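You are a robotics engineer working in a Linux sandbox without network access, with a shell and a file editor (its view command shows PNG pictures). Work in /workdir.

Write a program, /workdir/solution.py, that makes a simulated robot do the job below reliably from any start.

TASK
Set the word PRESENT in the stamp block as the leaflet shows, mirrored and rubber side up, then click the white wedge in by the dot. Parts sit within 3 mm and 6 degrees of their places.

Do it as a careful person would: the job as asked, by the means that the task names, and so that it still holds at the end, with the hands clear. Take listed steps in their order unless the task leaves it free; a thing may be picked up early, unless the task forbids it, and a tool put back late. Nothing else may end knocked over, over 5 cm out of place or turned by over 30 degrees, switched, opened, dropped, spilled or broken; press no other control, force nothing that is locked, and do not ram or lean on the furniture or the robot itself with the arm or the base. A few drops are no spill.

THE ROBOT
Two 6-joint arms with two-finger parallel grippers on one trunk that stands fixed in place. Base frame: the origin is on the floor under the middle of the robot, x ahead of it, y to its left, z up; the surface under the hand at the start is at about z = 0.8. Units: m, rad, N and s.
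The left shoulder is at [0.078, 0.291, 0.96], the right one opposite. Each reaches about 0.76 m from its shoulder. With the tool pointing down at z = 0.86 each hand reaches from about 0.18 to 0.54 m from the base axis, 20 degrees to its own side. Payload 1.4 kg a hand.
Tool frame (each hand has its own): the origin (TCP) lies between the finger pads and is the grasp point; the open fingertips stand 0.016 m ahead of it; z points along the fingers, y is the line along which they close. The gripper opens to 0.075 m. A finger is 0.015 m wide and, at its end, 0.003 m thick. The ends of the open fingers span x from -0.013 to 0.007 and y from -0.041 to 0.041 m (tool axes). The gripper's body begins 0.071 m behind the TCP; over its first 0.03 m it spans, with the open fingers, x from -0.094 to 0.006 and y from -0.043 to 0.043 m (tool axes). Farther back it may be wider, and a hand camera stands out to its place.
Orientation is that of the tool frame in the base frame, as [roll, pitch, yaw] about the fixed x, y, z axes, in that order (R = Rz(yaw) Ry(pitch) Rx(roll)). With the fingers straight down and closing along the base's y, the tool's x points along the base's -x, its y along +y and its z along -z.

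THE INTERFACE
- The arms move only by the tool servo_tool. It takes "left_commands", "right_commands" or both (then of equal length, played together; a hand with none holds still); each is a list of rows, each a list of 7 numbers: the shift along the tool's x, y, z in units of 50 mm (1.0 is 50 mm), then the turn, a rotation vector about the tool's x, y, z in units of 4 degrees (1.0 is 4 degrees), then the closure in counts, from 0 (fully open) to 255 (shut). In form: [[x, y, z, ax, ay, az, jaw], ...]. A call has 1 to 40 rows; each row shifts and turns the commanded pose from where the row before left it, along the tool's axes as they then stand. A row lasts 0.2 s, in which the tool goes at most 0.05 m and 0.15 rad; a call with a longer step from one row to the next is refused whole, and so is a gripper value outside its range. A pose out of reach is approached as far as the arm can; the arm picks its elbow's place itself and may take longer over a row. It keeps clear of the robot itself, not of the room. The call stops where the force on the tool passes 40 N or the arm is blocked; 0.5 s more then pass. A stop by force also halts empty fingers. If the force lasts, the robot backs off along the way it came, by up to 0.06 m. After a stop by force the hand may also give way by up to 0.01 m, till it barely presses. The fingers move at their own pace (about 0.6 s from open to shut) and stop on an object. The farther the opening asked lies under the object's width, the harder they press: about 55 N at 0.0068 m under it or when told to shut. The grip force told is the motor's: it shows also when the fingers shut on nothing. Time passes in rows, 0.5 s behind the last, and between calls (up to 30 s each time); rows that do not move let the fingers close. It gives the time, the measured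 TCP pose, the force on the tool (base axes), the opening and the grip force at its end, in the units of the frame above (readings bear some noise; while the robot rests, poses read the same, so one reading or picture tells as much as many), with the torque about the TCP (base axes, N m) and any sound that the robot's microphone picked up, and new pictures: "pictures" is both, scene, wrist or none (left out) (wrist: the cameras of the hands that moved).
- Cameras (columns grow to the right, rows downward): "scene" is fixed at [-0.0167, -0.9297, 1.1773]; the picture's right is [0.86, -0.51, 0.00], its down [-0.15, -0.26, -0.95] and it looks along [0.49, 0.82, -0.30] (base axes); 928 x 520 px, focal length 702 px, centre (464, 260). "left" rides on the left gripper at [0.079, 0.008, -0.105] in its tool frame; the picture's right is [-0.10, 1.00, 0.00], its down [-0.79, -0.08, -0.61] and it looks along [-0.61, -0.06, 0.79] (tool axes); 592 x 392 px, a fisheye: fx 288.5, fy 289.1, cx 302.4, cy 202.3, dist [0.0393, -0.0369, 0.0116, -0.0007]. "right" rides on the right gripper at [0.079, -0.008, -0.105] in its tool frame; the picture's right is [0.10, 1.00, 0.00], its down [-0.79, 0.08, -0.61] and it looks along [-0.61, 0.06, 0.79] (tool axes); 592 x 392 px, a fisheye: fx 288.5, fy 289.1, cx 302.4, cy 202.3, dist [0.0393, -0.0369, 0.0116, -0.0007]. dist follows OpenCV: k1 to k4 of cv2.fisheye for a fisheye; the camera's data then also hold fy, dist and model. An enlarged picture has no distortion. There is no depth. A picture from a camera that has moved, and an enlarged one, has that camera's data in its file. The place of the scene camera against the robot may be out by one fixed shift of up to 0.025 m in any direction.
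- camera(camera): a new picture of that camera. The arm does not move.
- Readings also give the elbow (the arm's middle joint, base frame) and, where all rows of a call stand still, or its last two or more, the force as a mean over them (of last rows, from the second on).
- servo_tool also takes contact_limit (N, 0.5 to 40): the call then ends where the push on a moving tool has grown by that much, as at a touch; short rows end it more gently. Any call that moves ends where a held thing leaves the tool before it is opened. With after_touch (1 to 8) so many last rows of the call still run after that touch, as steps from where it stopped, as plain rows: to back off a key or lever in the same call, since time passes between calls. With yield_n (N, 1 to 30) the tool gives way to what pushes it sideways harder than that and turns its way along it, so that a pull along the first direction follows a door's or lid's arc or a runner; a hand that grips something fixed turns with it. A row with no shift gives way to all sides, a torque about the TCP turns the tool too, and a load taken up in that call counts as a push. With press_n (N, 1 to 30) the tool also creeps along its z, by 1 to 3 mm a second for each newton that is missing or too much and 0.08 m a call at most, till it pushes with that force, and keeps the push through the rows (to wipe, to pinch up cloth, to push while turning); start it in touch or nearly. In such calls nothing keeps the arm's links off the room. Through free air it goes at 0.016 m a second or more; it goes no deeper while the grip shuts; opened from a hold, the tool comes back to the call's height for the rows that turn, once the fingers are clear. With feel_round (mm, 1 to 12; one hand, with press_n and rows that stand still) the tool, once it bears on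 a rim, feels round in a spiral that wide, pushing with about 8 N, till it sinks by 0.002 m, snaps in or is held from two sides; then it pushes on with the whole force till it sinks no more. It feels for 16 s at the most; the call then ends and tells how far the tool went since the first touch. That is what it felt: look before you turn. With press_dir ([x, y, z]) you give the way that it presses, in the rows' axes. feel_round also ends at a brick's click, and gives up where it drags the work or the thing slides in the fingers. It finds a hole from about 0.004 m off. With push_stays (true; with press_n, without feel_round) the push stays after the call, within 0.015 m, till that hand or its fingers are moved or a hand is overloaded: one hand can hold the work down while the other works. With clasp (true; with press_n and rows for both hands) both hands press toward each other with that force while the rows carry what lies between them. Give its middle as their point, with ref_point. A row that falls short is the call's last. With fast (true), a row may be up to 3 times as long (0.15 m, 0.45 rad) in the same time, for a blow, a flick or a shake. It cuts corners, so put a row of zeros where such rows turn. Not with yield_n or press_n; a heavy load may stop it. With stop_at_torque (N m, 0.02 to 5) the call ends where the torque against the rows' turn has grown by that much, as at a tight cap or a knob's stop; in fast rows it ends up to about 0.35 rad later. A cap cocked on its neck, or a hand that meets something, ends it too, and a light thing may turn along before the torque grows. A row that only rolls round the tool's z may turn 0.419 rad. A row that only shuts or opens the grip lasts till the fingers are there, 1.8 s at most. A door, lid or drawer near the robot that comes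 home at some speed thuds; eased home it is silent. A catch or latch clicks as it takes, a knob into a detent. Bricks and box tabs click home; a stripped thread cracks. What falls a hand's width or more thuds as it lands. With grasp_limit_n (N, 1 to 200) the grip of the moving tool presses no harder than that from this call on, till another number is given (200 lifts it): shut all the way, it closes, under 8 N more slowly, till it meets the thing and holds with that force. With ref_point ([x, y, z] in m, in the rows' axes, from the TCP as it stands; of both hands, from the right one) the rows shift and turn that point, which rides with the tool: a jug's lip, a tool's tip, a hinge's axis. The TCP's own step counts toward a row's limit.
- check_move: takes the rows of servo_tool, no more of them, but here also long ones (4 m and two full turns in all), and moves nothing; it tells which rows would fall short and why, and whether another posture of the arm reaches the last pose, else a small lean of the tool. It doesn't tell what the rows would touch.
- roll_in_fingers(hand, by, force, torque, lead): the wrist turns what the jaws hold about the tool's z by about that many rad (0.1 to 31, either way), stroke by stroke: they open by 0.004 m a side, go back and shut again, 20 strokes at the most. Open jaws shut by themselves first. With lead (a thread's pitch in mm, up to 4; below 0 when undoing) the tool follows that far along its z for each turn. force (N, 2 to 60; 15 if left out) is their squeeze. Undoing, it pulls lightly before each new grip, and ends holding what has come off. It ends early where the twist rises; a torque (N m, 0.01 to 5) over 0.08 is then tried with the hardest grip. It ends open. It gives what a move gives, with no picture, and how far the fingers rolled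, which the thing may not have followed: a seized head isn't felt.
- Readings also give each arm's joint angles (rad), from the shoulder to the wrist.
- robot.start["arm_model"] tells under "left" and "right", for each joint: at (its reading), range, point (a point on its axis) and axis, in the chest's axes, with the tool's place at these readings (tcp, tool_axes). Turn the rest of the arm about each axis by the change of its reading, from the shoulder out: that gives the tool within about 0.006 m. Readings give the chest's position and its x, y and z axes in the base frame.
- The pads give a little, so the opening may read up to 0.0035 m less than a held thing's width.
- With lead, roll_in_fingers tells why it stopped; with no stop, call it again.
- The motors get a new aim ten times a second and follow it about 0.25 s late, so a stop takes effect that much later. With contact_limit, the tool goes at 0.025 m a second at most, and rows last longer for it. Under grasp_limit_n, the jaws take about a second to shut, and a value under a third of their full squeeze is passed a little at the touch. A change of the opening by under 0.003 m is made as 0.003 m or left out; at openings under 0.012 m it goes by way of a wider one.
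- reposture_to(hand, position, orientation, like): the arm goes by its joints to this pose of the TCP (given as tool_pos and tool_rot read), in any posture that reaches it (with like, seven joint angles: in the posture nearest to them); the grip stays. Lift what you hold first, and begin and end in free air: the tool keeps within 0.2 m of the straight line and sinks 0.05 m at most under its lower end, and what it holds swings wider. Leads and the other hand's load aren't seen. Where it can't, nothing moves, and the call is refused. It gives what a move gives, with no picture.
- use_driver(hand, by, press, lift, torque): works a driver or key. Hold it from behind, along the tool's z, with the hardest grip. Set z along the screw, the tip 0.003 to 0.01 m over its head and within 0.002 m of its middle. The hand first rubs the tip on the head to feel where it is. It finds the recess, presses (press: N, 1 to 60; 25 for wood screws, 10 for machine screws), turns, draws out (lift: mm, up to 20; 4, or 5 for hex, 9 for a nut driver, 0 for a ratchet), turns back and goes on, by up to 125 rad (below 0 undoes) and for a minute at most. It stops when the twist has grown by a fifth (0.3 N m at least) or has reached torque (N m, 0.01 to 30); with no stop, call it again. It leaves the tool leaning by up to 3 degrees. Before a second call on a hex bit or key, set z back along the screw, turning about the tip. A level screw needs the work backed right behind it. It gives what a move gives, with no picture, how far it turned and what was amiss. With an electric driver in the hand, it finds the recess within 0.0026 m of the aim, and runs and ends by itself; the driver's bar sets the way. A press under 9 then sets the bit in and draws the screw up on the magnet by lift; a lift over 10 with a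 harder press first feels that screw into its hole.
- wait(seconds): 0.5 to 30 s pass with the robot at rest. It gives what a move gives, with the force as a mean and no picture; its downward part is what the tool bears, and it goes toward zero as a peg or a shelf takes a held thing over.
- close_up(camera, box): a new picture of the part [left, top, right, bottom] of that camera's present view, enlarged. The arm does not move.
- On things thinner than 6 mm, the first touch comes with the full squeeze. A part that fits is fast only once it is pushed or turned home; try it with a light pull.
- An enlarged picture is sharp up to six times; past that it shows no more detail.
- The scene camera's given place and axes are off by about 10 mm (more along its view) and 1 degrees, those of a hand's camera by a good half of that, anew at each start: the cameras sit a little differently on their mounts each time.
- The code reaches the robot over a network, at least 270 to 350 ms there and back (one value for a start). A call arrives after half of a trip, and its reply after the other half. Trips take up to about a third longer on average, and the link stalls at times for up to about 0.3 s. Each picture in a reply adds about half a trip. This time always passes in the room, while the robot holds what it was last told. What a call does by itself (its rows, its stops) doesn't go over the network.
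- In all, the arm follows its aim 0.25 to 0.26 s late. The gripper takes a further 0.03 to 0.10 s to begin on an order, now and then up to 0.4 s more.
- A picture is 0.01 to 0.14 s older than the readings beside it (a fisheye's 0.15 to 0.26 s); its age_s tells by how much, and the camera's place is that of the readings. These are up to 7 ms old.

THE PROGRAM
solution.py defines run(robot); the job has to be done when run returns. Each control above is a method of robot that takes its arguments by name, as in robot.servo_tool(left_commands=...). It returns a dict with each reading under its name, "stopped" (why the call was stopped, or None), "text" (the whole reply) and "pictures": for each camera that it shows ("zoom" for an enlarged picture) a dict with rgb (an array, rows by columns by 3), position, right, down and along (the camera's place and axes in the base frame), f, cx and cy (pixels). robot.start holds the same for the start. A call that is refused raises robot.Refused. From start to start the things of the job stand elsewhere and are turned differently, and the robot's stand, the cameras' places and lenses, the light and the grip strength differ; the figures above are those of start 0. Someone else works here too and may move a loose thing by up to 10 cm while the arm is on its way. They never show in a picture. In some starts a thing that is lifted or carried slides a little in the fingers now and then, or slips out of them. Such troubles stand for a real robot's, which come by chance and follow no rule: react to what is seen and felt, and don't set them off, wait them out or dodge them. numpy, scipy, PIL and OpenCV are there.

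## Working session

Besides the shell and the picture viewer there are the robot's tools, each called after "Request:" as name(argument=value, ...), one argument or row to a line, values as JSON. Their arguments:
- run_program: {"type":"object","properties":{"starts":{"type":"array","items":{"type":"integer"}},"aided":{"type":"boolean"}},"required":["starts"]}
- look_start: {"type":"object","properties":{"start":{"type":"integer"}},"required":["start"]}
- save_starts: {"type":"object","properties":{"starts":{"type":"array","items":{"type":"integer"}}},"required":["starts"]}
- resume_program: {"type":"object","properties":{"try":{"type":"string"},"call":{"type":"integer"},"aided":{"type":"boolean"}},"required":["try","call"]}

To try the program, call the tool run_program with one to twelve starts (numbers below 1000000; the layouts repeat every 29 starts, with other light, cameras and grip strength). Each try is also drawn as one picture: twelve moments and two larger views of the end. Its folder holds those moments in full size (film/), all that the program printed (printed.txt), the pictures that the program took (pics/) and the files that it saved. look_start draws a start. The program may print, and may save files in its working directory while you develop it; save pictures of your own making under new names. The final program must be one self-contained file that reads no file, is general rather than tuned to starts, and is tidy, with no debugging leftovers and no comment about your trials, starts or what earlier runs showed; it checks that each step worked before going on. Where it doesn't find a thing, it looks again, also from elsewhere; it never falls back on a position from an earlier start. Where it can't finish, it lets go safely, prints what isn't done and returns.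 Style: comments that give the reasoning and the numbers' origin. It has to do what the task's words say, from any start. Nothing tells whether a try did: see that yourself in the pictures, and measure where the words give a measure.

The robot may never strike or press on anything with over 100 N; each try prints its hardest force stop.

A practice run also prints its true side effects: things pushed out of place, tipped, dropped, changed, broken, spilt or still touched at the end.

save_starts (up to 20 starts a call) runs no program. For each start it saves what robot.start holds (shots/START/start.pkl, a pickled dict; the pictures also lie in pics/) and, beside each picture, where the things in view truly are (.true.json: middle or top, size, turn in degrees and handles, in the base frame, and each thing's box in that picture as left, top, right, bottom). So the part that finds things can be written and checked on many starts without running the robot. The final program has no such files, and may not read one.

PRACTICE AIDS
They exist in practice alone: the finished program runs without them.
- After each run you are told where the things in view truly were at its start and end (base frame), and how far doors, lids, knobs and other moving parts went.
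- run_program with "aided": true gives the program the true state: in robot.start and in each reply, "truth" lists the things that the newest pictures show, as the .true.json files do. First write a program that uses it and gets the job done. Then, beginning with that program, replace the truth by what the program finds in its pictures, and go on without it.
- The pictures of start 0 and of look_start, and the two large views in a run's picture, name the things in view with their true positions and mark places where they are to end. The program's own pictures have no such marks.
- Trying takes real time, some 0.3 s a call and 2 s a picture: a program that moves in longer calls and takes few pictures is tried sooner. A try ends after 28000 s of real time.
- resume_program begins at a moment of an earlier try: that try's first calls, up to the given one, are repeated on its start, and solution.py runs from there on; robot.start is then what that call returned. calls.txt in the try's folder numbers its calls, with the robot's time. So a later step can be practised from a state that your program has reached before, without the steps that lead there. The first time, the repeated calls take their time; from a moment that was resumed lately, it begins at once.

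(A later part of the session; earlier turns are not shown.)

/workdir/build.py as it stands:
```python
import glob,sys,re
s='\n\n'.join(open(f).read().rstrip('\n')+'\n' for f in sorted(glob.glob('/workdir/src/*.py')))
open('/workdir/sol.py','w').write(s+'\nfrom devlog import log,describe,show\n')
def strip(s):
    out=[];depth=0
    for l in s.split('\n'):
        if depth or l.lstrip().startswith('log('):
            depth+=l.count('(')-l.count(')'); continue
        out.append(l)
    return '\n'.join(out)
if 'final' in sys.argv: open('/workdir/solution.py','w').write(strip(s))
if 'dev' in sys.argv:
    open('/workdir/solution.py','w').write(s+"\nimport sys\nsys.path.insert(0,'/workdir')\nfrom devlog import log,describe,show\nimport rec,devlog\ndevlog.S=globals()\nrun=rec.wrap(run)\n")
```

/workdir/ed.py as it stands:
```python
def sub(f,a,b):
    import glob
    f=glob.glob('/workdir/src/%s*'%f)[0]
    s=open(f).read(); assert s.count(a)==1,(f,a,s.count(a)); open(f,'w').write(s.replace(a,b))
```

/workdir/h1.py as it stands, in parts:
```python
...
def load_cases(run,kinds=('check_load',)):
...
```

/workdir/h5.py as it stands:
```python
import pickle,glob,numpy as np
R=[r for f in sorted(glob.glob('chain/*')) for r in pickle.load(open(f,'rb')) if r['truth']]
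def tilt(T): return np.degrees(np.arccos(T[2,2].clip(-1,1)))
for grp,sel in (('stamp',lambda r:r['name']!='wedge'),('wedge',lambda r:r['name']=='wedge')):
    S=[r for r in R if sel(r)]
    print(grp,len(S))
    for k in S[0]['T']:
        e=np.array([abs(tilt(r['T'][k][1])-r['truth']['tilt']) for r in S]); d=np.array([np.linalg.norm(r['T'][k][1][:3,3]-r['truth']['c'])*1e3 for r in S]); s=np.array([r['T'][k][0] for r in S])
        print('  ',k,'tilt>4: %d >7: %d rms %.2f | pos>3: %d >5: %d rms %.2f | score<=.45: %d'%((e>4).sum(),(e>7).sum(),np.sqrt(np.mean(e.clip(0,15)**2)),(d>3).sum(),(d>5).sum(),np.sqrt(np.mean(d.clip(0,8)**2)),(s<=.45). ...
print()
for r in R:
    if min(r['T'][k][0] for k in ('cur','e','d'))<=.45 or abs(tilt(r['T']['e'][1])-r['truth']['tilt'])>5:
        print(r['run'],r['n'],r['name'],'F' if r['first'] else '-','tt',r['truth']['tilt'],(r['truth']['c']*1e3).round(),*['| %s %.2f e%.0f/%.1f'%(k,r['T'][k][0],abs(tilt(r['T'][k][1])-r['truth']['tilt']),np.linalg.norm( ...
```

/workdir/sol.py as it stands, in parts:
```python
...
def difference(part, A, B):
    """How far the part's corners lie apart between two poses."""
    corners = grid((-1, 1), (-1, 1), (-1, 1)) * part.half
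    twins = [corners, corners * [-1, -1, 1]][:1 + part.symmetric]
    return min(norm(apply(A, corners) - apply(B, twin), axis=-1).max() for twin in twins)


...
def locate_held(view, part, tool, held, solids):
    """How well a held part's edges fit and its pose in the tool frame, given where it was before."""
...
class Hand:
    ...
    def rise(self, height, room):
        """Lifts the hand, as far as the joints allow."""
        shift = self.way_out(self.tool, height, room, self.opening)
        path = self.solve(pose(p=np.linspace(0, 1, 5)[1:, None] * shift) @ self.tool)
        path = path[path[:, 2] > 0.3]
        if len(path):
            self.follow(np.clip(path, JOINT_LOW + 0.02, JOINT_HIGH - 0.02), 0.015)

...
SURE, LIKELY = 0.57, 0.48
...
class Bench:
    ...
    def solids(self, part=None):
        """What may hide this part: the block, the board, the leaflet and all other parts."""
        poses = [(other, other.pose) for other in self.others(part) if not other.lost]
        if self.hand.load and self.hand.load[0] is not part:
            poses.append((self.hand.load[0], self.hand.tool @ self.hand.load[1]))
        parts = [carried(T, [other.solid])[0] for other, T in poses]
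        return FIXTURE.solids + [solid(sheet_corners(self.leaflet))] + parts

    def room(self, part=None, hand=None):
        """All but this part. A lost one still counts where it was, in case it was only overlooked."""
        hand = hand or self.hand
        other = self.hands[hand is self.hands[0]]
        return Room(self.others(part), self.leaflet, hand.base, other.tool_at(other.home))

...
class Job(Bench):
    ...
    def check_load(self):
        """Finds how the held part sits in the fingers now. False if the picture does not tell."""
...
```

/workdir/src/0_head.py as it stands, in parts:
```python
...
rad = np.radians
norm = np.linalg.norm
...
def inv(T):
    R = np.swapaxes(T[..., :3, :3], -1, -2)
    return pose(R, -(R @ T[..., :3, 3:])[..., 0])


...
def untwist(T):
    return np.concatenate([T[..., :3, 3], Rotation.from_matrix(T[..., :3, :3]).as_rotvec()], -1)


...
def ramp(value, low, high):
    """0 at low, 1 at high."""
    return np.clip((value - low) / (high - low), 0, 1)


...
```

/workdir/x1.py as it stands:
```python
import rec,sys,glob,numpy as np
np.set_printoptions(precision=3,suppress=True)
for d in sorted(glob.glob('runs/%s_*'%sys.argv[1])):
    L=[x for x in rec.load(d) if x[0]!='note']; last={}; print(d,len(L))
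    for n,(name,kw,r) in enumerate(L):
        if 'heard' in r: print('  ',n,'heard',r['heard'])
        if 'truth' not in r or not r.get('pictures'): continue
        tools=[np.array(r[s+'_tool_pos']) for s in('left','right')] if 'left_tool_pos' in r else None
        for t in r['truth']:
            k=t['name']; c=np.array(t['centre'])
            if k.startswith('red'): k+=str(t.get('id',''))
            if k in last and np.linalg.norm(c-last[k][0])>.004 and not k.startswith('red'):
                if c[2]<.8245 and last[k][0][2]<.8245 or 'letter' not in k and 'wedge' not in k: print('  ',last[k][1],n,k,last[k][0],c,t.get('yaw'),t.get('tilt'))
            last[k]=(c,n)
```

```bash
cd /workdir && cat > p1.py <<'EOF'
from ed import sub
sub('4','''def locate_held(view, part, tool, held, solids):
    """How well a held part's edges fit and its pose in the tool frame, given where it was before."""
    def refine(start, spread, reaches):
''','''def locate_held(view, part, tool, held, solids, just_gripped):
    """How well a held part's edges fit and its pose in the tool frame, given where it was before."""
    def refine(start, spread, reaches=(2, 1.5, 1, 0.7, 0.7)):
''')
sub('4','''    slid = [refine(T, (0.003, 0.001, 0.003, play, 0.1, play), (2, 1.5, 1, 0.7, 0.7)) for T in starts]
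    # In the shadow over the slot a false pose can gain a tenth, the more the farther it may go;
    # a true slip gains far more.
    gains = [score - stayed[0] - 0.08 - 10 * difference(part, now, held) for score, now in slid]
''','''    slid = [refine(T, (0.003, 0.001, 0.003, play, 0.1, play)) for T in starts]
    slid.append(refine(poses[len(poses) // 2], (0.003, 0.001, 0.003, 0.01, 0.015, 0.01)))     # with no turn
    # In the shadow over the slot a false pose can gain a tenth, the more the farther it may go;
    # a true slip gains far more. A turn shows least, above all on the plain wedge, so it has to
    # gain up to a quarter more, unless the closing fingers may just have turned a stamp.
    doubt = 0 if just_gripped and part.colour else 0.25
    gains = [score - stayed[0] - 0.08 - 10 * difference(part, now, held)
             - doubt * ramp(norm(untwist(now @ inv(held))[3:]), 0, rad(10)) for score, now in slid]
''')
sub('9','def check_load(self):','def check_load(self, just_gripped=False):')
sub('9','locate_held(zoom, part, hand.tool, held, self.solids(part))','locate_held(zoom, part, hand.tool, held, self.solids(part), just_gripped)')
sub('9','''        hand.rise(0.03, self.room())
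        self.check_load()
''','''        hand.rise(0.03, self.room())
        self.check_load(just_gripped=True)
''')
sub('9','''            if score < LIKELY or len(zooms) == 3:
''','''            # What was put on the block is hardly gone; more likely the view of it is poor.
            if score < LIKELY and not part.on_block or len(zooms) == 3:
''')
EOF
python3 p1.py && python3 build.py && grep -n "def ramp" -A4 src/0_head.py && cat > h6.py <<'EOF'
from h1 import *
import h3
FIRST={(c['run'],c['n']):c['first'] for c in h3.C}
os.makedirs('chain2',exist_ok=True)
for run in sorted(os.listdir('held'))[int(sys.argv[1])::2]:
    out=[]; H=None
    for c in load_cases(run):
        first=FIRST.get((run,c['n']),False) or H is None or last!=c['name']; last=c['name']
        if first: H=c['held']
        s,now=locate_held(c['view'],c['part'],c['tool'],H,c['solids'],first)
        if s>.45: H=now
        out.append(dict(run=run,n=c['n'],name=c['name'],first=first,truth=c['truth'],T={'new':(s,c['tool']@H)}))
    pickle.dump(out,open('chain2/'+run,'wb'))
EOF
export OMP_NUM_THREADS=1 OPENBLAS_NUM_THREADS=1; (python3 h6.py 0 > h1_0.txt 2>&1 &) ; python3 h6.py 1 > h1_1.txt 2>&1; while pgrep -f h6.py >/dev/null; do sleep 3; done; cat h1_0.txt h1_1.txt; sed 's#chain/#chain2/#' h5.py | sed '/^print()/,$d' > h7.py; python3 h7.py
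```

```text
72:def ramp(value, low, high):
73-    """0 at low, 1 at high."""
74-    return np.clip((value - low) / (high - low), 0, 1)
75-
76-
stamp 2563
   new tilt>4: 22 >7: 8 rms 1.18 | pos>3: 40 >5: 5 rms 1.43 | score<=.45: 4
wedge 469
   new tilt>4: 14 >7: 1 rms 1.43 | pos>3: 45 >5: 10 rms 2.00 | score<=.45: 8
```

```bash
cd /workdir && python3 build.py dev && cp sol.py sol_027.py && cat glare.txt
```

```text
GLARE={}
```

Request:
run_program(
  starts=[348,349,350,351,352,353,354,355,356,357,358,359],
  aided=true,
)

```text
start 348: the program ran to its end; ended at 821 s after 467 calls; force stops 0; side effects: none; picture: runs/027_start348/film.png
truly, at the start (base frame, m): orange letter stamp middle [0.482, -0.13, 0.821], turned 176.0 degrees; blue letter stamp middle [0.534, -0.204, 0.816], turned 43.0 degrees; red letter stamp middle [0.408, -0.021, 0.821], turned 11.0 degrees; green letter stamp middle [0.41, -0.218, 0.811], turned 17.0 degrees; red letter stamp middle [0.563, 0.217, 0.821], turned 88.0 degrees; yellow letter stamp middle [0.422, 0.089, 0.821], turned -71.0 degrees; teal letter stamp middle [0.47, 0.175, 0.821], turned -97.0 degrees; stamp leaflet middle [0.48, -0.461, 0.933], turned -98.0 degrees; purple letter stamp middle [0.415, 0.23, 0.821], turned -78.0 degrees; pink letter stamp middle [0.413, 0.04, 0.821], turned -95.0 degrees; type board middle [0.475, 0.04, 0.808], turned -90.0 degrees; stamp block middle [0.505, 0.04, 0.821], turned -90.0 degrees; felt pen middle [0.659, -0.223, 0.806], turned -6.0 degrees; crumpled paper towel middle [0.683, -0.459, 0.818], its own corners [[0.664, -0.427, 0.804], [0.655, -0.475, 0.809], [0.72, -0.469, 0.804], [0.723, -0.439, 0.824]], 41% lying open; gesso jar lid middle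 [0.638, 0.252, 0.807], turned -90.0 degrees; gesso jar middle [0.688, 0.172, 0.843], turned -90.0 degrees
truly, at the end (base frame, m): orange letter stamp middle [0.504, 0.1, 0.835], turned -90.0 degrees; blue letter stamp middle [0.504, 0.081, 0.835], turned 90.0 degrees; red letter stamp middle [0.504, 0.062, 0.835], turned -90.0 degrees; green letter stamp middle [0.505, 0.047, 0.835], turned -90.0 degrees; red letter stamp middle [0.505, 0.031, 0.835], turned -90.0 degrees; yellow letter stamp middle [0.504, 0.014, 0.835], turned -90.0 degrees; teal letter stamp middle [0.505, -0.004, 0.835], turned -90.0 degrees; locking wedge middle [0.504, -0.021, 0.833], turned -90.0 degrees; purple letter stamp middle [0.415, 0.23, 0.821], turned -78.0 degrees; stamp leaflet middle [0.48, -0.461, 0.933], turned -98.0 degrees; pink letter stamp middle [0.413, 0.04, 0.821], turned -95.0 degrees; type board middle [0.475, 0.04, 0.808], turned -90.0 degrees; stamp block middle [0.504, 0.041, 0.821], turned -90.0 degrees
[467 821]   follow [-2. -8. -8.  5. -2.  2.] [ 2.  5. -9.  1. -1. -3.] True True
real 1762 s, cpu 135 s, 365 MB

start 349: the program ran to its end; ended at 659 s after 370 calls; force stops 0; side effects: none; picture: runs/027_start349/film.png
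truly, at the start (base frame, m): orange letter stamp middle [0.451, -0.181, 0.821], turned -172.0 degrees; blue letter stamp middle [0.578, -0.277, 0.821], turned -116.0 degrees; red letter stamp middle [0.385, -0.104, 0.821], turned -167.0 degrees; green letter stamp middle [0.35, -0.328, 0.812], turned 126.0 degrees; red letter stamp middle [0.507, 0.122, 0.821], turned -78.0 degrees; yellow letter stamp middle [0.435, -0.005, 0.821], turned 60.0 degrees; teal letter stamp middle [0.455, 0.038, 0.821], turned -82.0 degrees; locking wedge middle [0.597, -0.205, 0.81], turned -2.0 degrees; stamp leaflet middle [0.484, -0.567, 0.933], turned -92.0 degrees; purple letter stamp middle [0.415, 0.13, 0.821], turned -78.0 degrees; gesso jar lid middle [0.638, 0.152, 0.807], turned -90.0 degrees; pink letter stamp middle [0.413, -0.06, 0.821], turned -95.0 degrees
truly, at the end (base frame, m): orange letter stamp middle [0.506, 0.001, 0.835], turned -90.0 degrees; blue letter stamp middle [0.505, -0.019, 0.835], turned 90.0 degrees; red letter stamp middle [0.505, -0.037, 0.835], turned -90.0 degrees; green letter stamp middle [0.505, -0.053, 0.835], turned -90.0 degrees; red letter stamp middle [0.505, -0.068, 0.835], turned -90.0 degrees; yellow letter stamp middle [0.505, -0.086, 0.835], turned -90.0 degrees; teal letter stamp middle [0.505, -0.104, 0.835], turned -90.0 degrees; locking wedge middle [0.505, -0.121, 0.833], turned 91.0 degrees; purple letter stamp middle [0.415, 0.13, 0.821], turned -78.0 degrees; stamp leaflet middle [0.484, -0.567, 0.933], turned -92.0 degrees; pink letter stamp middle [0.413, -0.06, 0.821], turned -95.0 degrees; type board middle [0.475, -0.059, 0.808], turned -90.0 degrees; stamp block middle [0.505, -0.059, 0.821], turned -90.0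 degrees
truly, parts that move: journal cover turns from 0 (shut) to 180 (open) degrees: 180 at the start, 180 to 180 on the way, 180 at the end
[370 659]   follow [ -9.  -1. -16.   9.   1.  -7.] [ 3.  2. -4. -4. -1.  2.] True True
real 1492 s, cpu 120 s, 399 MB

start 350: the program ran to its end; ended at 794 s after 476 calls; force stops 0; side effects: none; picture: runs/027_start350/film.png
truly, at the start (base frame, m): orange letter stamp middle [0.468, -0.229, 0.821], turned -62.0 degrees; blue letter stamp middle [0.46, -0.318, 0.811], turned -10.0 degrees; red letter stamp middle [0.423, -0.094, 0.821], turned -72.0 degrees; green letter stamp middle [0.378, -0.303, 0.812], turned -28.0 degrees; red letter stamp middle [0.488, 0.14, 0.821], turned -19.0 degrees; yellow letter stamp middle [0.431, -0.014, 0.821], turned -49.0 degrees; teal letter stamp middle [0.452, 0.075, 0.821], turned 31.0 degrees; locking wedge middle [0.589, -0.206, 0.813], turned -2.0 degrees; pink letter stamp middle [0.413, -0.06, 0.821], turned -95.0 degrees; purple letter stamp middle [0.415, 0.13, 0.821], turned -78.0 degrees; type board middle [0.475, -0.06, 0.808], turned -90.0 degrees; stamp block middle [0.505, -0.06, 0.821], turned -90.0 degrees; gesso jar lid middle [0.638, 0.152, 0.807], turned -90.0 degrees; felt pen cap middle [0.666, -0.27, 0.806], turned -6.0 degrees
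truly, at the end (base frame, m): orange letter stamp middle [0.506, 0.0, 0.835], turned -90.0 degrees; blue letter stamp middle [0.506, -0.019, 0.835], turned 90.0 degrees; red letter stamp middle [0.506, -0.038, 0.835], turned -90.0 degrees; green letter stamp middle [0.506, -0.053, 0.835], turned -90.0 degrees; red letter stamp middle [0.505, -0.069, 0.835], turned -90.0 degrees; yellow letter stamp middle [0.506, -0.086, 0.835], turned -90.0 degrees; teal letter stamp middle [0.505, -0.104, 0.835], turned -90.0 degrees; locking wedge middle [0.505, -0.121, 0.833], turned -90.0 degrees; purple letter stamp middle [0.415, 0.13, 0.821], turned -78.0 degrees; stamp leaflet middle [0.5, -0.55, 0.933], turned -89.0 degrees; pink letter stamp middle [0.413, -0.06, 0.821], turned -95.0 degrees; type board middle [0.475, -0.06, 0.808], turned -90.0 degrees; stamp block middle [0.505, -0.059, 0.821], turned -90.0 degrees
truly, parts that move: journal cover turns from 0 (shut) to 180 (open) degrees: 180 at the start, 180 to 180 on the way, 180 at the end
[476 794]   follow [-6. -4. -7. 12. -3. -5.] [ 2.  0. -5.  1. -3.  3.] True True
real 1753 s, cpu 137 s, 381 MB

start 351: the program ran to its end; ended at 907 s after 486 calls; force stops 0; side effects: none; picture: runs/027_start351/film.png
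truly, at the start (base frame, m): orange letter stamp middle [0.448, -0.053, 0.821], turned -70.0 degrees; blue letter stamp middle [0.523, -0.121, 0.821], turned 159.0 degrees; red letter stamp middle [0.342, 0.044, 0.811], turned 105.0 degrees; green letter stamp middle [0.386, -0.163, 0.807], turned -44.0 degrees; red letter stamp middle [0.508, 0.317, 0.821], turned -169.0 degrees; yellow letter stamp middle [0.41, 0.203, 0.821], turned 20.0 degrees; teal letter stamp middle [0.506, 0.231, 0.821], turned -12.0 degrees; locking wedge middle [0.561, -0.001, 0.816], turned -63.0 degrees; stamp leaflet middle [0.431, -0.406, 0.933], turned -90.0 degrees; purple letter stamp middle [0.415, 0.28, 0.821], turned -78.0 degrees; pink letter stamp middle [0.413, 0.09, 0.821], turned -95.0 degrees; type board middle [0.475, 0.09, 0.808], turned -90.0 degrees; stamp block middle [0.505, 0.09, 0.821], turned -90.0 degrees; felt pen middle [0.659, -0.173, 0.806], turned -6.0 degrees; crumpled paper towel middle [0.683, -0.409, 0.818], its own corners [[0.664, -0.377, 0.804], [0.655, -0.425, 0.809], [0.72, -0.419, 0.804], [0.723, -0.389, 0.824]], 41% lying open; gesso jar lid middle [0.638, 0.302, 0.807], turned -90.0 degrees
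truly, at the end (base frame, m): orange letter stamp middle [0.505, 0.15, 0.835], turned -90.0 degrees; blue letter stamp middle [0.505, 0.131, 0.835], turned 90.0 degrees; red letter stamp middle [0.505, 0.112, 0.835], turned -90.0 degrees; green letter stamp middle [0.505, 0.097, 0.835], turned -90.0 degrees; red letter stamp middle [0.505, 0.081, 0.835], turned -90.0 degrees; yellow letter stamp middle [0.505, 0.064, 0.835], turned -90.0 degrees; teal letter stamp middle [0.505, 0.046, 0.835], turned -90.0 degrees; locking wedge middle [0.505, 0.029, 0.833], turned 90.0 degrees; stamp leaflet middle [0.431, -0.406, 0.933], turned -90.0 degrees; purple letter stamp middle [0.415, 0.28, 0.821], turned -78.0 degrees; pink letter stamp middle [0.413, 0.09, 0.821], turned -95.0 degrees; type board middle [0.475, 0.09, 0.808], turned -90.0 degrees; stamp block middle [0.505, 0.091, 0.821], turned -90.0 degrees
[486 907]   follow [ -1. -15.   3.  -4.   1.  -2.] [ 2. -6.  2. -5.  0.  1.] True True
real 1868 s, cpu 163 s, 365 MB

start 352: the program ran to its end; ended at 585 s after 348 calls; force stops 0; side effects: none; picture: runs/027_start352/film.png
truly, at the start (base frame, m): orange letter stamp middle [0.42, -0.195, 0.821], turned -82.0 degrees; blue letter stamp middle [0.527, -0.22, 0.821], turned -39.0 degrees; red letter stamp middle [0.402, -0.086, 0.821], turned 0.0 degrees; green letter stamp middle [0.347, -0.216, 0.821], turned -105.0 degrees; red letter stamp middle [0.44, 0.14, 0.821], turned -28.0 degrees; yellow letter stamp middle [0.323, 0.021, 0.821], turned -42.0 degrees; teal letter stamp middle [0.42, 0.075, 0.821], turned -97.0 degrees; locking wedge middle [0.509, -0.16, 0.816], turned 180.0 degrees; stamp leaflet middle [0.441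, -0.551, 0.933], turned -94.0 degrees; purple letter stamp middle [0.365, 0.13, 0.821], turned -78.0 degrees; gesso jar lid middle [0.588, 0.152, 0.807], turned -90.0 degrees; index card middle [0.55, 0.56, 0.801], turned -88.0 degrees; pink letter stamp middle [0.363, -0.06, 0.821], turned -95.0 degrees; butterfly tissue middle [0.675, 0.225, 0.801], its own corners [[0.579, 0.295, 0.8], [0.674, 0.102, 0.8], [0.756, 0.15, 0.806], [0.758, 0.295, 0.8]], 100% lying open; spare spray head middle [0.665, 0.17, 0.808], turned -94.0 degrees; crumpled paper towel middle [0.632, -0.559, 0.818], its own corners [[0.614, -0.527, 0.804], [0.605, -0.575, 0.809], [0.67, -0.569, 0.804], [0.673, -0.54, 0.824]], 41% lying open
truly, at the end (base frame, m): orange letter stamp middle [0.455, 0.001, 0.835], turned -90.0 degrees; blue letter stamp middle [0.455, -0.019, 0.835], turned 90.0 degrees; red letter stamp middle [0.455, -0.037, 0.835], turned -90.0 degrees; green letter stamp middle [0.455, -0.053, 0.835], turned -90.0 degrees; red letter stamp middle [0.455, -0.068, 0.835], turned -90.0 degrees; yellow letter stamp middle [0.455, -0.086, 0.835], turned -90.0 degrees; teal letter stamp middle [0.455, -0.104, 0.835], turned -90.0 degrees; locking wedge middle [0.455, -0.121, 0.833], turned -90.0 degrees; purple letter stamp middle [0.365, 0.13, 0.821], turned -78.0 degrees; stamp leaflet middle [0.441, -0.551, 0.933], turned -94.0 degrees; pink letter stamp middle [0.363, -0.06, 0.821], turned -95.0 degrees; type board middle [0.425, -0.06, 0.808], turned -90.0 degrees; stamp block middle [0.455, -0.059, 0.821], turned -90.0 degrees; felt pen middle [0.609, -0.323, 0.806], turned -6.0 degrees; felt pen cap middle [0.616, -0.27, 0.806], turned -6.0 degrees
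truly, parts that move: journal cover turns from 0 (shut) to 180 (open) degrees: 180 at the start, 180 to 180 on the way, 180 at the end
[348 585]   follow [  1. -11.  -2.   3.  -3.   1.] [-2.  1. -5.  2.  0. -2.] True True
real 1389 s, cpu 105 s, 365 MB

start 353: the program ran to its end; ended at 603 s after 348 calls; force stops 0; side effects: none; picture: runs/027_start353/film.png
truly, at the start (base frame, m): orange letter stamp middle [0.41, -0.263, 0.821], turned 43.0 degrees; blue letter stamp middle [0.505, -0.335, 0.821], turned 0.0 degrees; red letter stamp middle [0.342, -0.164, 0.821], turned 5.0 degrees; green letter stamp middle [0.464, -0.338, 0.821], turned 15.0 degrees; red letter stamp middle [0.44, 0.107, 0.821], turned 82.0 degrees; yellow letter stamp middle [0.342, -0.035, 0.821], turned 156.0 degrees; teal letter stamp middle [0.404, 0.033, 0.821], turned -56.0 degrees; locking wedge middle [0.51, -0.198, 0.816], turned -75.0 degrees; pink letter stamp middle [0.363, -0.11, 0.821], turned -95.0 degrees; type board middle [0.425, -0.11, 0.808], turned -90.0 degrees; stamp block middle [0.455, -0.11, 0.821], turned -90.0 degrees; purple letter stamp middle [0.365, 0.08, 0.821], turned -78.0 degrees; stamp leaflet middle [0.437, -0.587, 0.933], turned -88.0 degrees; felt pen cap middle [0.616, -0.32, 0.806], turned -6.0 degrees; index card middle [0.55, 0.51, 0.801], turned -88.0 degrees; felt pen middle [0.609, -0.373, 0.806], turned -6.0 degrees
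truly, at the end (base frame, m): orange letter stamp middle [0.454, -0.05, 0.835], turned -90.0 degrees; blue letter stamp middle [0.455, -0.069, 0.835], turned 90.0 degrees; red letter stamp middle [0.455, -0.088, 0.835], turned -90.0 degrees; green letter stamp middle [0.455, -0.103, 0.835], turned -90.0 degrees; red letter stamp middle [0.455, -0.119, 0.835], turned -90.0 degrees; yellow letter stamp middle [0.455, -0.136, 0.835], turned -90.0 degrees; teal letter stamp middle [0.455, -0.154, 0.835], turned -90.0 degrees; locking wedge middle [0.455, -0.171, 0.833], turned -91.0 degrees; pink letter stamp middle [0.363, -0.11, 0.821], turned -95.0 degrees; purple letter stamp middle [0.365, 0.08, 0.821], turned -78.0 degrees; stamp leaflet middle [0.437, -0.587, 0.933], turned -88.0 degrees; type board middle [0.425, -0.11, 0.808], turned -90.0 degrees; stamp block middle [0.455, -0.109, 0.821], turned -90.0 degrees; index card middle [0.55, 0.51, 0.801], turned -88.0 degrees; felt pen middle [0.609, -0.373, 0.806], turned -6.0 degrees; felt pen cap middle [0.616, -0.32, 0.806], turned -6.0 degrees
[348 602]   follow [  3.  -2. -10.  -1.  -2.   2.] [ 1. -4.  7. -9.  0.  3.] True True
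real 1419 s, cpu 106 s, 365 MB

start 354: the program ran to its end; ended at 830 s after 461 calls; force stops 1, the hardest at 40 N; side effects: none; picture: runs/027_start354/film.png
truly, at the start (base frame, m): orange letter stamp middle [0.498, -0.18, 0.821], turned 68.0 degrees; blue letter stamp middle [0.613, -0.271, 0.821], turned -151.0 degrees; red letter stamp middle [0.424, -0.1, 0.821], turned 136.0 degrees; green letter stamp middle [0.423, -0.284, 0.821], turned 75.0 degrees; red letter stamp middle [0.543, 0.138, 0.821], turned 57.0 degrees; yellow letter stamp middle [0.47, 0.001, 0.821], turned -130.0 degrees; teal letter stamp middle [0.507, 0.099, 0.821], turned 152.0 degrees; locking wedge middle [0.572, -0.212, 0.816], turned -32.0 degrees; stamp leaflet middle [0.501, -0.543, 0.933], turned -95.0 degrees; purple letter stamp middle [0.465, 0.13, 0.821], turned -78.0 degrees; pink letter stamp middle [0.463, -0.06, 0.821], turned -95.0 degrees
truly, at the end (base frame, m): orange letter stamp middle [0.554, 0.0, 0.835], turned -90.0 degrees; blue letter stamp middle [0.555, -0.019, 0.835], turned 90.0 degrees; red letter stamp middle [0.555, -0.038, 0.835], turned -90.0 degrees; green letter stamp middle [0.555, -0.053, 0.835], turned -90.0 degrees; red letter stamp middle [0.555, -0.069, 0.835], turned -90.0 degrees; yellow letter stamp middle [0.555, -0.086, 0.835], turned -90.0 degrees; teal letter stamp middle [0.555, -0.104, 0.835], turned -90.0 degrees; locking wedge middle [0.554, -0.121, 0.833], turned -90.0 degrees; stamp leaflet middle [0.501, -0.543, 0.933], turned -95.0 degrees; purple letter stamp middle [0.465, 0.13, 0.821], turned -78.0 degrees; pink letter stamp middle [0.463, -0.06, 0.821], turned -95.0 degrees
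[461 829]   follow [  8. -15.  -3.   5.  -5.   7.] [-4. -9. 12. -7.  3. -4.] True True
real 1783 s, cpu 139 s, 365 MB

start 355: the program ran to its end; ended at 868 s after 498 calls; force stops 0; side effects: none; picture: runs/027_start355/film.png
truly, at the start (base frame, m): orange letter stamp middle [0.497, -0.273, 0.821], turned -112.0 degrees; blue letter stamp middle [0.532, -0.362, 0.81], turned -102.0 degrees; red letter stamp middle [0.456, -0.158, 0.821], turned -51.0 degrees; green letter stamp middle [0.393, -0.319, 0.811], turned -78.0 degrees; red letter stamp middle [0.543, 0.135, 0.812], turned -16.0 degrees; yellow letter stamp middle [0.432, -0.016, 0.821], turned -171.0 degrees; teal letter stamp middle [0.505, 0.023, 0.821], turned 72.0 degrees; locking wedge middle [0.644, -0.26, 0.809], turned 12.0 degrees; stamp leaflet middle [0.512, -0.629, 0.933], turned -90.0 degrees; purple letter stamp middle [0.465, 0.08, 0.821], turned -78.0 degrees
truly, at the end (base frame, m): orange letter stamp middle [0.556, -0.05, 0.835], turned -90.0 degrees; blue letter stamp middle [0.556, -0.069, 0.835], turned -90.0 degrees; red letter stamp middle [0.556, -0.088, 0.835], turned -90.0 degrees; green letter stamp middle [0.556, -0.103, 0.835], turned -90.0 degrees; red letter stamp middle [0.556, -0.119, 0.835], turned -90.0 degrees; yellow letter stamp middle [0.556, -0.136, 0.835], turned -90.0 degrees; teal letter stamp middle [0.556, -0.154, 0.835], turned -91.0 degrees; locking wedge middle [0.556, -0.171, 0.833], turned -91.0 degrees; pink letter stamp middle [0.463, -0.11, 0.821], turned -95.0 degrees; purple letter stamp middle [0.465, 0.08, 0.821], turned -78.0 degrees; type board middle [0.525, -0.11, 0.808], turned -90.0 degrees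; stamp leaflet middle [0.512, -0.629, 0.933], turned -90.0 degrees; stamp block middle [0.556, -0.11, 0.821], turned -90.0 degrees
truly, parts that move: journal cover turns from 0 (shut) to 180 (open) degrees: 180 at the start, 180 to 180 on the way, 180 at the end
[498 868]   follow [  1.  -5. -19.  13.  -2.  -0.] [  2.   9. -30.  17.  -1.   1.] True True
real 1846 s, cpu 170 s, 397 MB

start 356: the program ran to its end; ended at 623 s after 389 calls; force stops 0; side effects: none; picture: runs/027_start356/film.png
truly, at the start (base frame, m): orange letter stamp middle [0.43, -0.134, 0.821], turned 126.0 degrees; blue letter stamp middle [0.489, -0.228, 0.821], turned -143.0 degrees; red letter stamp middle [0.321, -0.091, 0.821], turned 102.0 degrees; green letter stamp middle [0.316, -0.261, 0.807], turned 18.0 degrees; red letter stamp middle [0.476, 0.201, 0.821], turned -21.0 degrees; yellow letter stamp middle [0.34, 0.047, 0.821], turned 71.0 degrees; teal letter stamp middle [0.386, 0.073, 0.821], turned -115.0 degrees; locking wedge middle [0.539, -0.124, 0.812], turned -14.0 degrees; purple letter stamp middle [0.365, 0.18, 0.821], turned -78.0 degrees; pink letter stamp middle [0.363, -0.01, 0.821], turned -95.0 degrees; type board middle [0.425, -0.01, 0.808], turned -90.0 degrees; stamp block middle [0.455, -0.01, 0.821], turned -90.0 degrees; gesso jar lid middle [0.588, 0.202, 0.807], turned -90.0 degrees; felt pen cap middle [0.616, -0.22, 0.806], turned -6.0 degrees; felt pen middle [0.609, -0.273, 0.806], turned -6.0 degrees; gesso jar middle [0.638, 0.122, 0.843], turned -90.0 degrees
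truly, at the end (base frame, m): orange letter stamp middle [0.455, 0.051, 0.835], turned -90.0 degrees; blue letter stamp middle [0.455, 0.031, 0.835], turned -90.0 degrees; red letter stamp middle [0.455, 0.013, 0.835], turned -90.0 degrees; green letter stamp middle [0.455, -0.003, 0.835], turned -90.0 degrees; red letter stamp middle [0.455, -0.018, 0.835], turned -90.0 degrees; yellow letter stamp middle [0.455, -0.036, 0.835], turned -90.0 degrees; teal letter stamp middle [0.455, -0.054, 0.835], turned -90.0 degrees; locking wedge middle [0.455, -0.07, 0.833], turned -90.0 degrees; purple letter stamp middle [0.365, 0.181, 0.821], turned -78.0 degrees; stamp leaflet middle [0.464, -0.519, 0.933], turned -90.0 degrees; pink letter stamp middle [0.363, -0.01, 0.821], turned -95.0 degrees; type board middle [0.425, -0.009, 0.808], turned -90.0 degrees; felt pen middle [0.609, -0.273, 0.806], turned -6.0 degrees; gesso jar lid middle [0.588, 0.202, 0.807], turned -90.0 degrees; stamp block middle [0.455, -0.009, 0.821], turned -90.0 degrees
[389 622]   follow [ 1. -4. -7.  5. -3.  1.] [ 0.  3. -9.  3. -1. -1.] True True
real 1451 s, cpu 126 s, 386 MB

start 357: the program ran to its end; ended at 613 s after 371 calls; force stops 0; side effects: none; picture: runs/027_start357/film.png
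truly, at the start (base frame, m): orange letter stamp middle [0.444, -0.11, 0.821], turned 64.0 degrees; blue letter stamp middle [0.535, -0.189, 0.821], turned 140.0 degrees; red letter stamp middle [0.428, -0.023, 0.821], turned 4.0 degrees; green letter stamp middle [0.4, -0.179, 0.821], turned 89.0 degrees; red letter stamp middle [0.565, 0.188, 0.821], turned -12.0 degrees; yellow letter stamp middle [0.413, 0.115, 0.821], turned -84.0 degrees; teal letter stamp middle [0.495, 0.173, 0.821], turned -24.0 degrees; locking wedge middle [0.512, -0.09, 0.816], turned 4.0 degrees; stamp leaflet middle [0.468, -0.485, 0.933], turned -88.0 degrees; purple letter stamp middle [0.415, 0.23, 0.821], turned -78.0 degrees; pink letter stamp middle [0.413, 0.04, 0.821], turned -95.0 degrees; type board middle [0.475, 0.04, 0.808], turned -90.0 degrees; stamp block middle [0.505, 0.04, 0.821], turned -90.0 degrees; felt pen middle [0.659, -0.223, 0.806], turned -6.0 degrees; felt pen cap middle [0.666, -0.17, 0.806], turned -6.0 degrees; crumpled paper towel middle [0.683, -0.459, 0.818], its own corners [[0.664, -0.427, 0.804], [0.655, -0.475, 0.809], [0.72, -0.469, 0.804], [0.723, -0.439, 0.824]], 41% lying open
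truly, at the end (base frame, m): orange letter stamp middle [0.504, 0.1, 0.835], turned -90.0 degrees; blue letter stamp middle [0.505, 0.081, 0.835], turned 90.0 degrees; red letter stamp middle [0.504, 0.062, 0.835], turned -90.0 degrees; green letter stamp middle [0.505, 0.047, 0.835], turned -90.0 degrees; red letter stamp middle [0.504, 0.031, 0.835], turned -90.0 degrees; yellow letter stamp middle [0.504, 0.014, 0.835], turned -90.0 degrees; teal letter stamp middle [0.505, -0.004, 0.835], turned -90.0 degrees; locking wedge middle [0.505, -0.021, 0.833], turned -91.0 degrees; purple letter stamp middle [0.415, 0.23, 0.821], turned -78.0 degrees; stamp leaflet middle [0.468, -0.485, 0.933], turned -88.0 degrees; pink letter stamp middle [0.413, 0.04, 0.821], turned -95.0 degrees; type board middle [0.475, 0.04, 0.808], turned -90.0 degrees; stamp block middle [0.504, 0.041, 0.821], turned -90.0 degrees
[371 613]   follow [ 5.  1.  8. -5. -8.  7.] [-1. -4.  0. -3. -1. -1.] True True
real 1425 s, cpu 109 s, 365 MB

start 358: the program ran to its end; ended at 732 s after 433 calls; force stops 0; side effects: none; picture: runs/027_start358/film.png
truly, at the start (base frame, m): orange letter stamp middle [0.47, -0.145, 0.821], turned -82.0 degrees; blue letter stamp middle [0.559, -0.239, 0.821], turned 54.0 degrees; red letter stamp middle [0.414, -0.116, 0.821], turned -41.0 degrees; green letter stamp middle [0.384, -0.269, 0.811], turned 18.0 degrees; red letter stamp middle [0.492, 0.219, 0.821], turned 85.0 degrees; yellow letter stamp middle [0.356, 0.028, 0.812], turned -27.0 degrees; teal letter stamp middle [0.47, 0.125, 0.821], turned -97.0 degrees; locking wedge middle [0.516, -0.14, 0.816], turned -130.0 degrees; stamp leaflet middle [0.448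, -0.531, 0.933], turned -85.0 degrees; purple letter stamp middle [0.415, 0.18, 0.821], turned -78.0 degrees; pink letter stamp middle [0.413, -0.01, 0.821], turned -95.0 degrees; type board middle [0.475, -0.01, 0.808], turned -90.0 degrees; stamp block middle [0.505, -0.01, 0.821], turned -90.0 degrees; round brush middle [0.44, -0.785, 0.804], turned 95.0 degrees
truly, at the end (base frame, m): orange letter stamp middle [0.505, 0.05, 0.835], turned -90.0 degrees; blue letter stamp middle [0.504, 0.031, 0.835], turned -90.0 degrees; red letter stamp middle [0.504, 0.012, 0.835], turned -90.0 degrees; green letter stamp middle [0.505, -0.003, 0.835], turned -90.0 degrees; red letter stamp middle [0.505, -0.019, 0.835], turned -90.0 degrees; yellow letter stamp middle [0.504, -0.036, 0.835], turned -90.0 degrees; teal letter stamp middle [0.505, -0.054, 0.835], turned -90.0 degrees; locking wedge middle [0.505, -0.071, 0.833], turned -90.0 degrees; purple letter stamp middle [0.415, 0.18, 0.821], turned -78.0 degrees; stamp leaflet middle [0.448, -0.531, 0.933], turned -85.0 degrees; pink letter stamp middle [0.413, -0.01, 0.821], turned -95.0 degrees
[433 732]   follow [ -4.  -7.  -9. -16.   2.  -5.] [-2. -1. -0. -4.  0. -4.] True True
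real 1646 s, cpu 131 s, 365 MB

start 359: the program ran to its end; ended at 770 s after 459 calls; force stops 0; side effects: none; picture: runs/027_start359/film.png
truly, at the start (base frame, m): orange letter stamp middle [0.455, -0.167, 0.821], turned -113.0 degrees; blue letter stamp middle [0.513, -0.222, 0.821], turned -153.0 degrees; red letter stamp middle [0.437, -0.1, 0.821], turned 59.0 degrees; green letter stamp middle [0.379, -0.216, 0.821], turned 38.0 degrees; red letter stamp middle [0.519, 0.145, 0.821], turned -151.0 degrees; yellow letter stamp middle [0.382, 0.063, 0.821], turned -177.0 degrees; teal letter stamp middle [0.47, 0.125, 0.821], turned -97.0 degrees; locking wedge middle [0.613, -0.213, 0.807], turned -29.0 degrees; stamp leaflet middle [0.444, -0.486, 0.933], turned -95.0 degrees; purple letter stamp middle [0.415, 0.18, 0.821], turned -78.0 degrees; pink letter stamp middle [0.413, -0.01, 0.821], turned -95.0 degrees; type board middle [0.475, -0.01, 0.808], turned -90.0 degrees; stamp block middle [0.505, -0.01, 0.821], turned -90.0 degrees; gesso jar lid middle [0.638, 0.202, 0.807], turned -90.0 degrees; round brush middle [0.44, -0.785, 0.804], turned 95.0 degrees; gesso jar middle [0.688, 0.122, 0.843], turned -90.0 degrees
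truly, at the end (base frame, m): orange letter stamp middle [0.505, 0.05, 0.835], turned -90.0 degrees; blue letter stamp middle [0.505, 0.031, 0.835], turned -90.0 degrees; red letter stamp middle [0.505, 0.012, 0.835], turned -90.0 degrees; green letter stamp middle [0.505, -0.003, 0.835], turned -90.0 degrees; red letter stamp middle [0.505, -0.019, 0.835], turned -90.0 degrees; yellow letter stamp middle [0.505, -0.036, 0.835], turned -90.0 degrees; teal letter stamp middle [0.505, -0.054, 0.835], turned -90.0 degrees; locking wedge middle [0.505, -0.071, 0.833], turned 90.0 degrees; stamp leaflet middle [0.444, -0.486, 0.933], turned -95.0 degrees; purple letter stamp middle [0.415, 0.18, 0.821], turned -78.0 degrees; pink letter stamp middle [0.413, -0.01, 0.821], turned -95.0 degrees
[459 770]   follow [ -4.  -7. -13.   3.   0.  -7.] [  3.   0. -11.   2.  -3.   3.] True True
real 1730 s, cpu 147 s, 398 MB
```

```bash
cd /workdir && grep "SETBACK\|RECOVER\|ODD" runs/027_start*/log.txt | grep -v "heard': 'snap" | cut -c1-260; python3 x1.py 027 | grep -v "heard snap\|^runs" | cut -c1-160; tail -qn 3 runs/027_start*/log.txt | grep -v "^\[\|^real"; grep -h "PRESENT\|Not done" runs/027_start*/log.txt | sort | uniq -c
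```

```text
runs/027_start349/log.txt:[292 517] SETBACK the wedge is not as it was
runs/027_start350/log.txt:[393 655] SETBACK the grip on the wedge missed
runs/027_start351/log.txt:[179 342] SETBACK the S is not as it was
runs/027_start351/log.txt:[198 384] SETBACK the S is not as it was
runs/027_start354/log.txt:[104] ODD stopped in row 9 (right hand): the force on the tool passed its limit at 40 N (the readings are from after the stop); the commanded pose is now the measured one {'stopped in row 9 (right hand)': 'the force on the tool passed
runs/027_start354/log.txt:[104 197] SETBACK the right arm stopped: stopped in row 9 (right hand): the force on the tool passed its limit at 40 N (the readings are from after the stop); the commanded pose is now the measured one
runs/027_start355/log.txt:[74 142] SETBACK the T is not as it was
   39 62 blue letter stamp [ 0.578 -0.277  0.821] [ 0.48  -0.265  0.821] -115.0 0
   390 397 locking wedge [ 0.59  -0.206  0.812] [ 0.593 -0.206  0.807] -152.0 90
   103 106 locking wedge [ 0.572 -0.212  0.816] [ 0.579 -0.211  0.816] -45.0 90
   23 25 orange letter stamp [ 0.43  -0.134  0.821] [ 0.347 -0.167  0.821] 128.0 0
   16 18 orange letter stamp [ 0.47  -0.145  0.821] [ 0.407 -0.184  0.821] -86.0 0
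PRESENT is set, and the wedge has clicked in.
PRESENT is set, and the wedge has clicked in.
PRESENT is set, and the wedge has clicked in.
PRESENT is set, and the wedge has clicked in.
PRESENT is set, and the wedge has clicked in.
PRESENT is set, and the wedge has clicked in.
PRESENT is set, and the wedge has clicked in. The last look is unclear on the S.
PRESENT is set, and the wedge has clicked in.
PRESENT is set, and the wedge has clicked in.
PRESENT is set, and the wedge has clicked in.
PRESENT is set, and the wedge has clicked in.
PRESENT is set, and the wedge has clicked in.
     11 PRESENT is set, and the wedge has clicked in.
      1 PRESENT is set, and the wedge has clicked in. The last look is unclear on the S.
```

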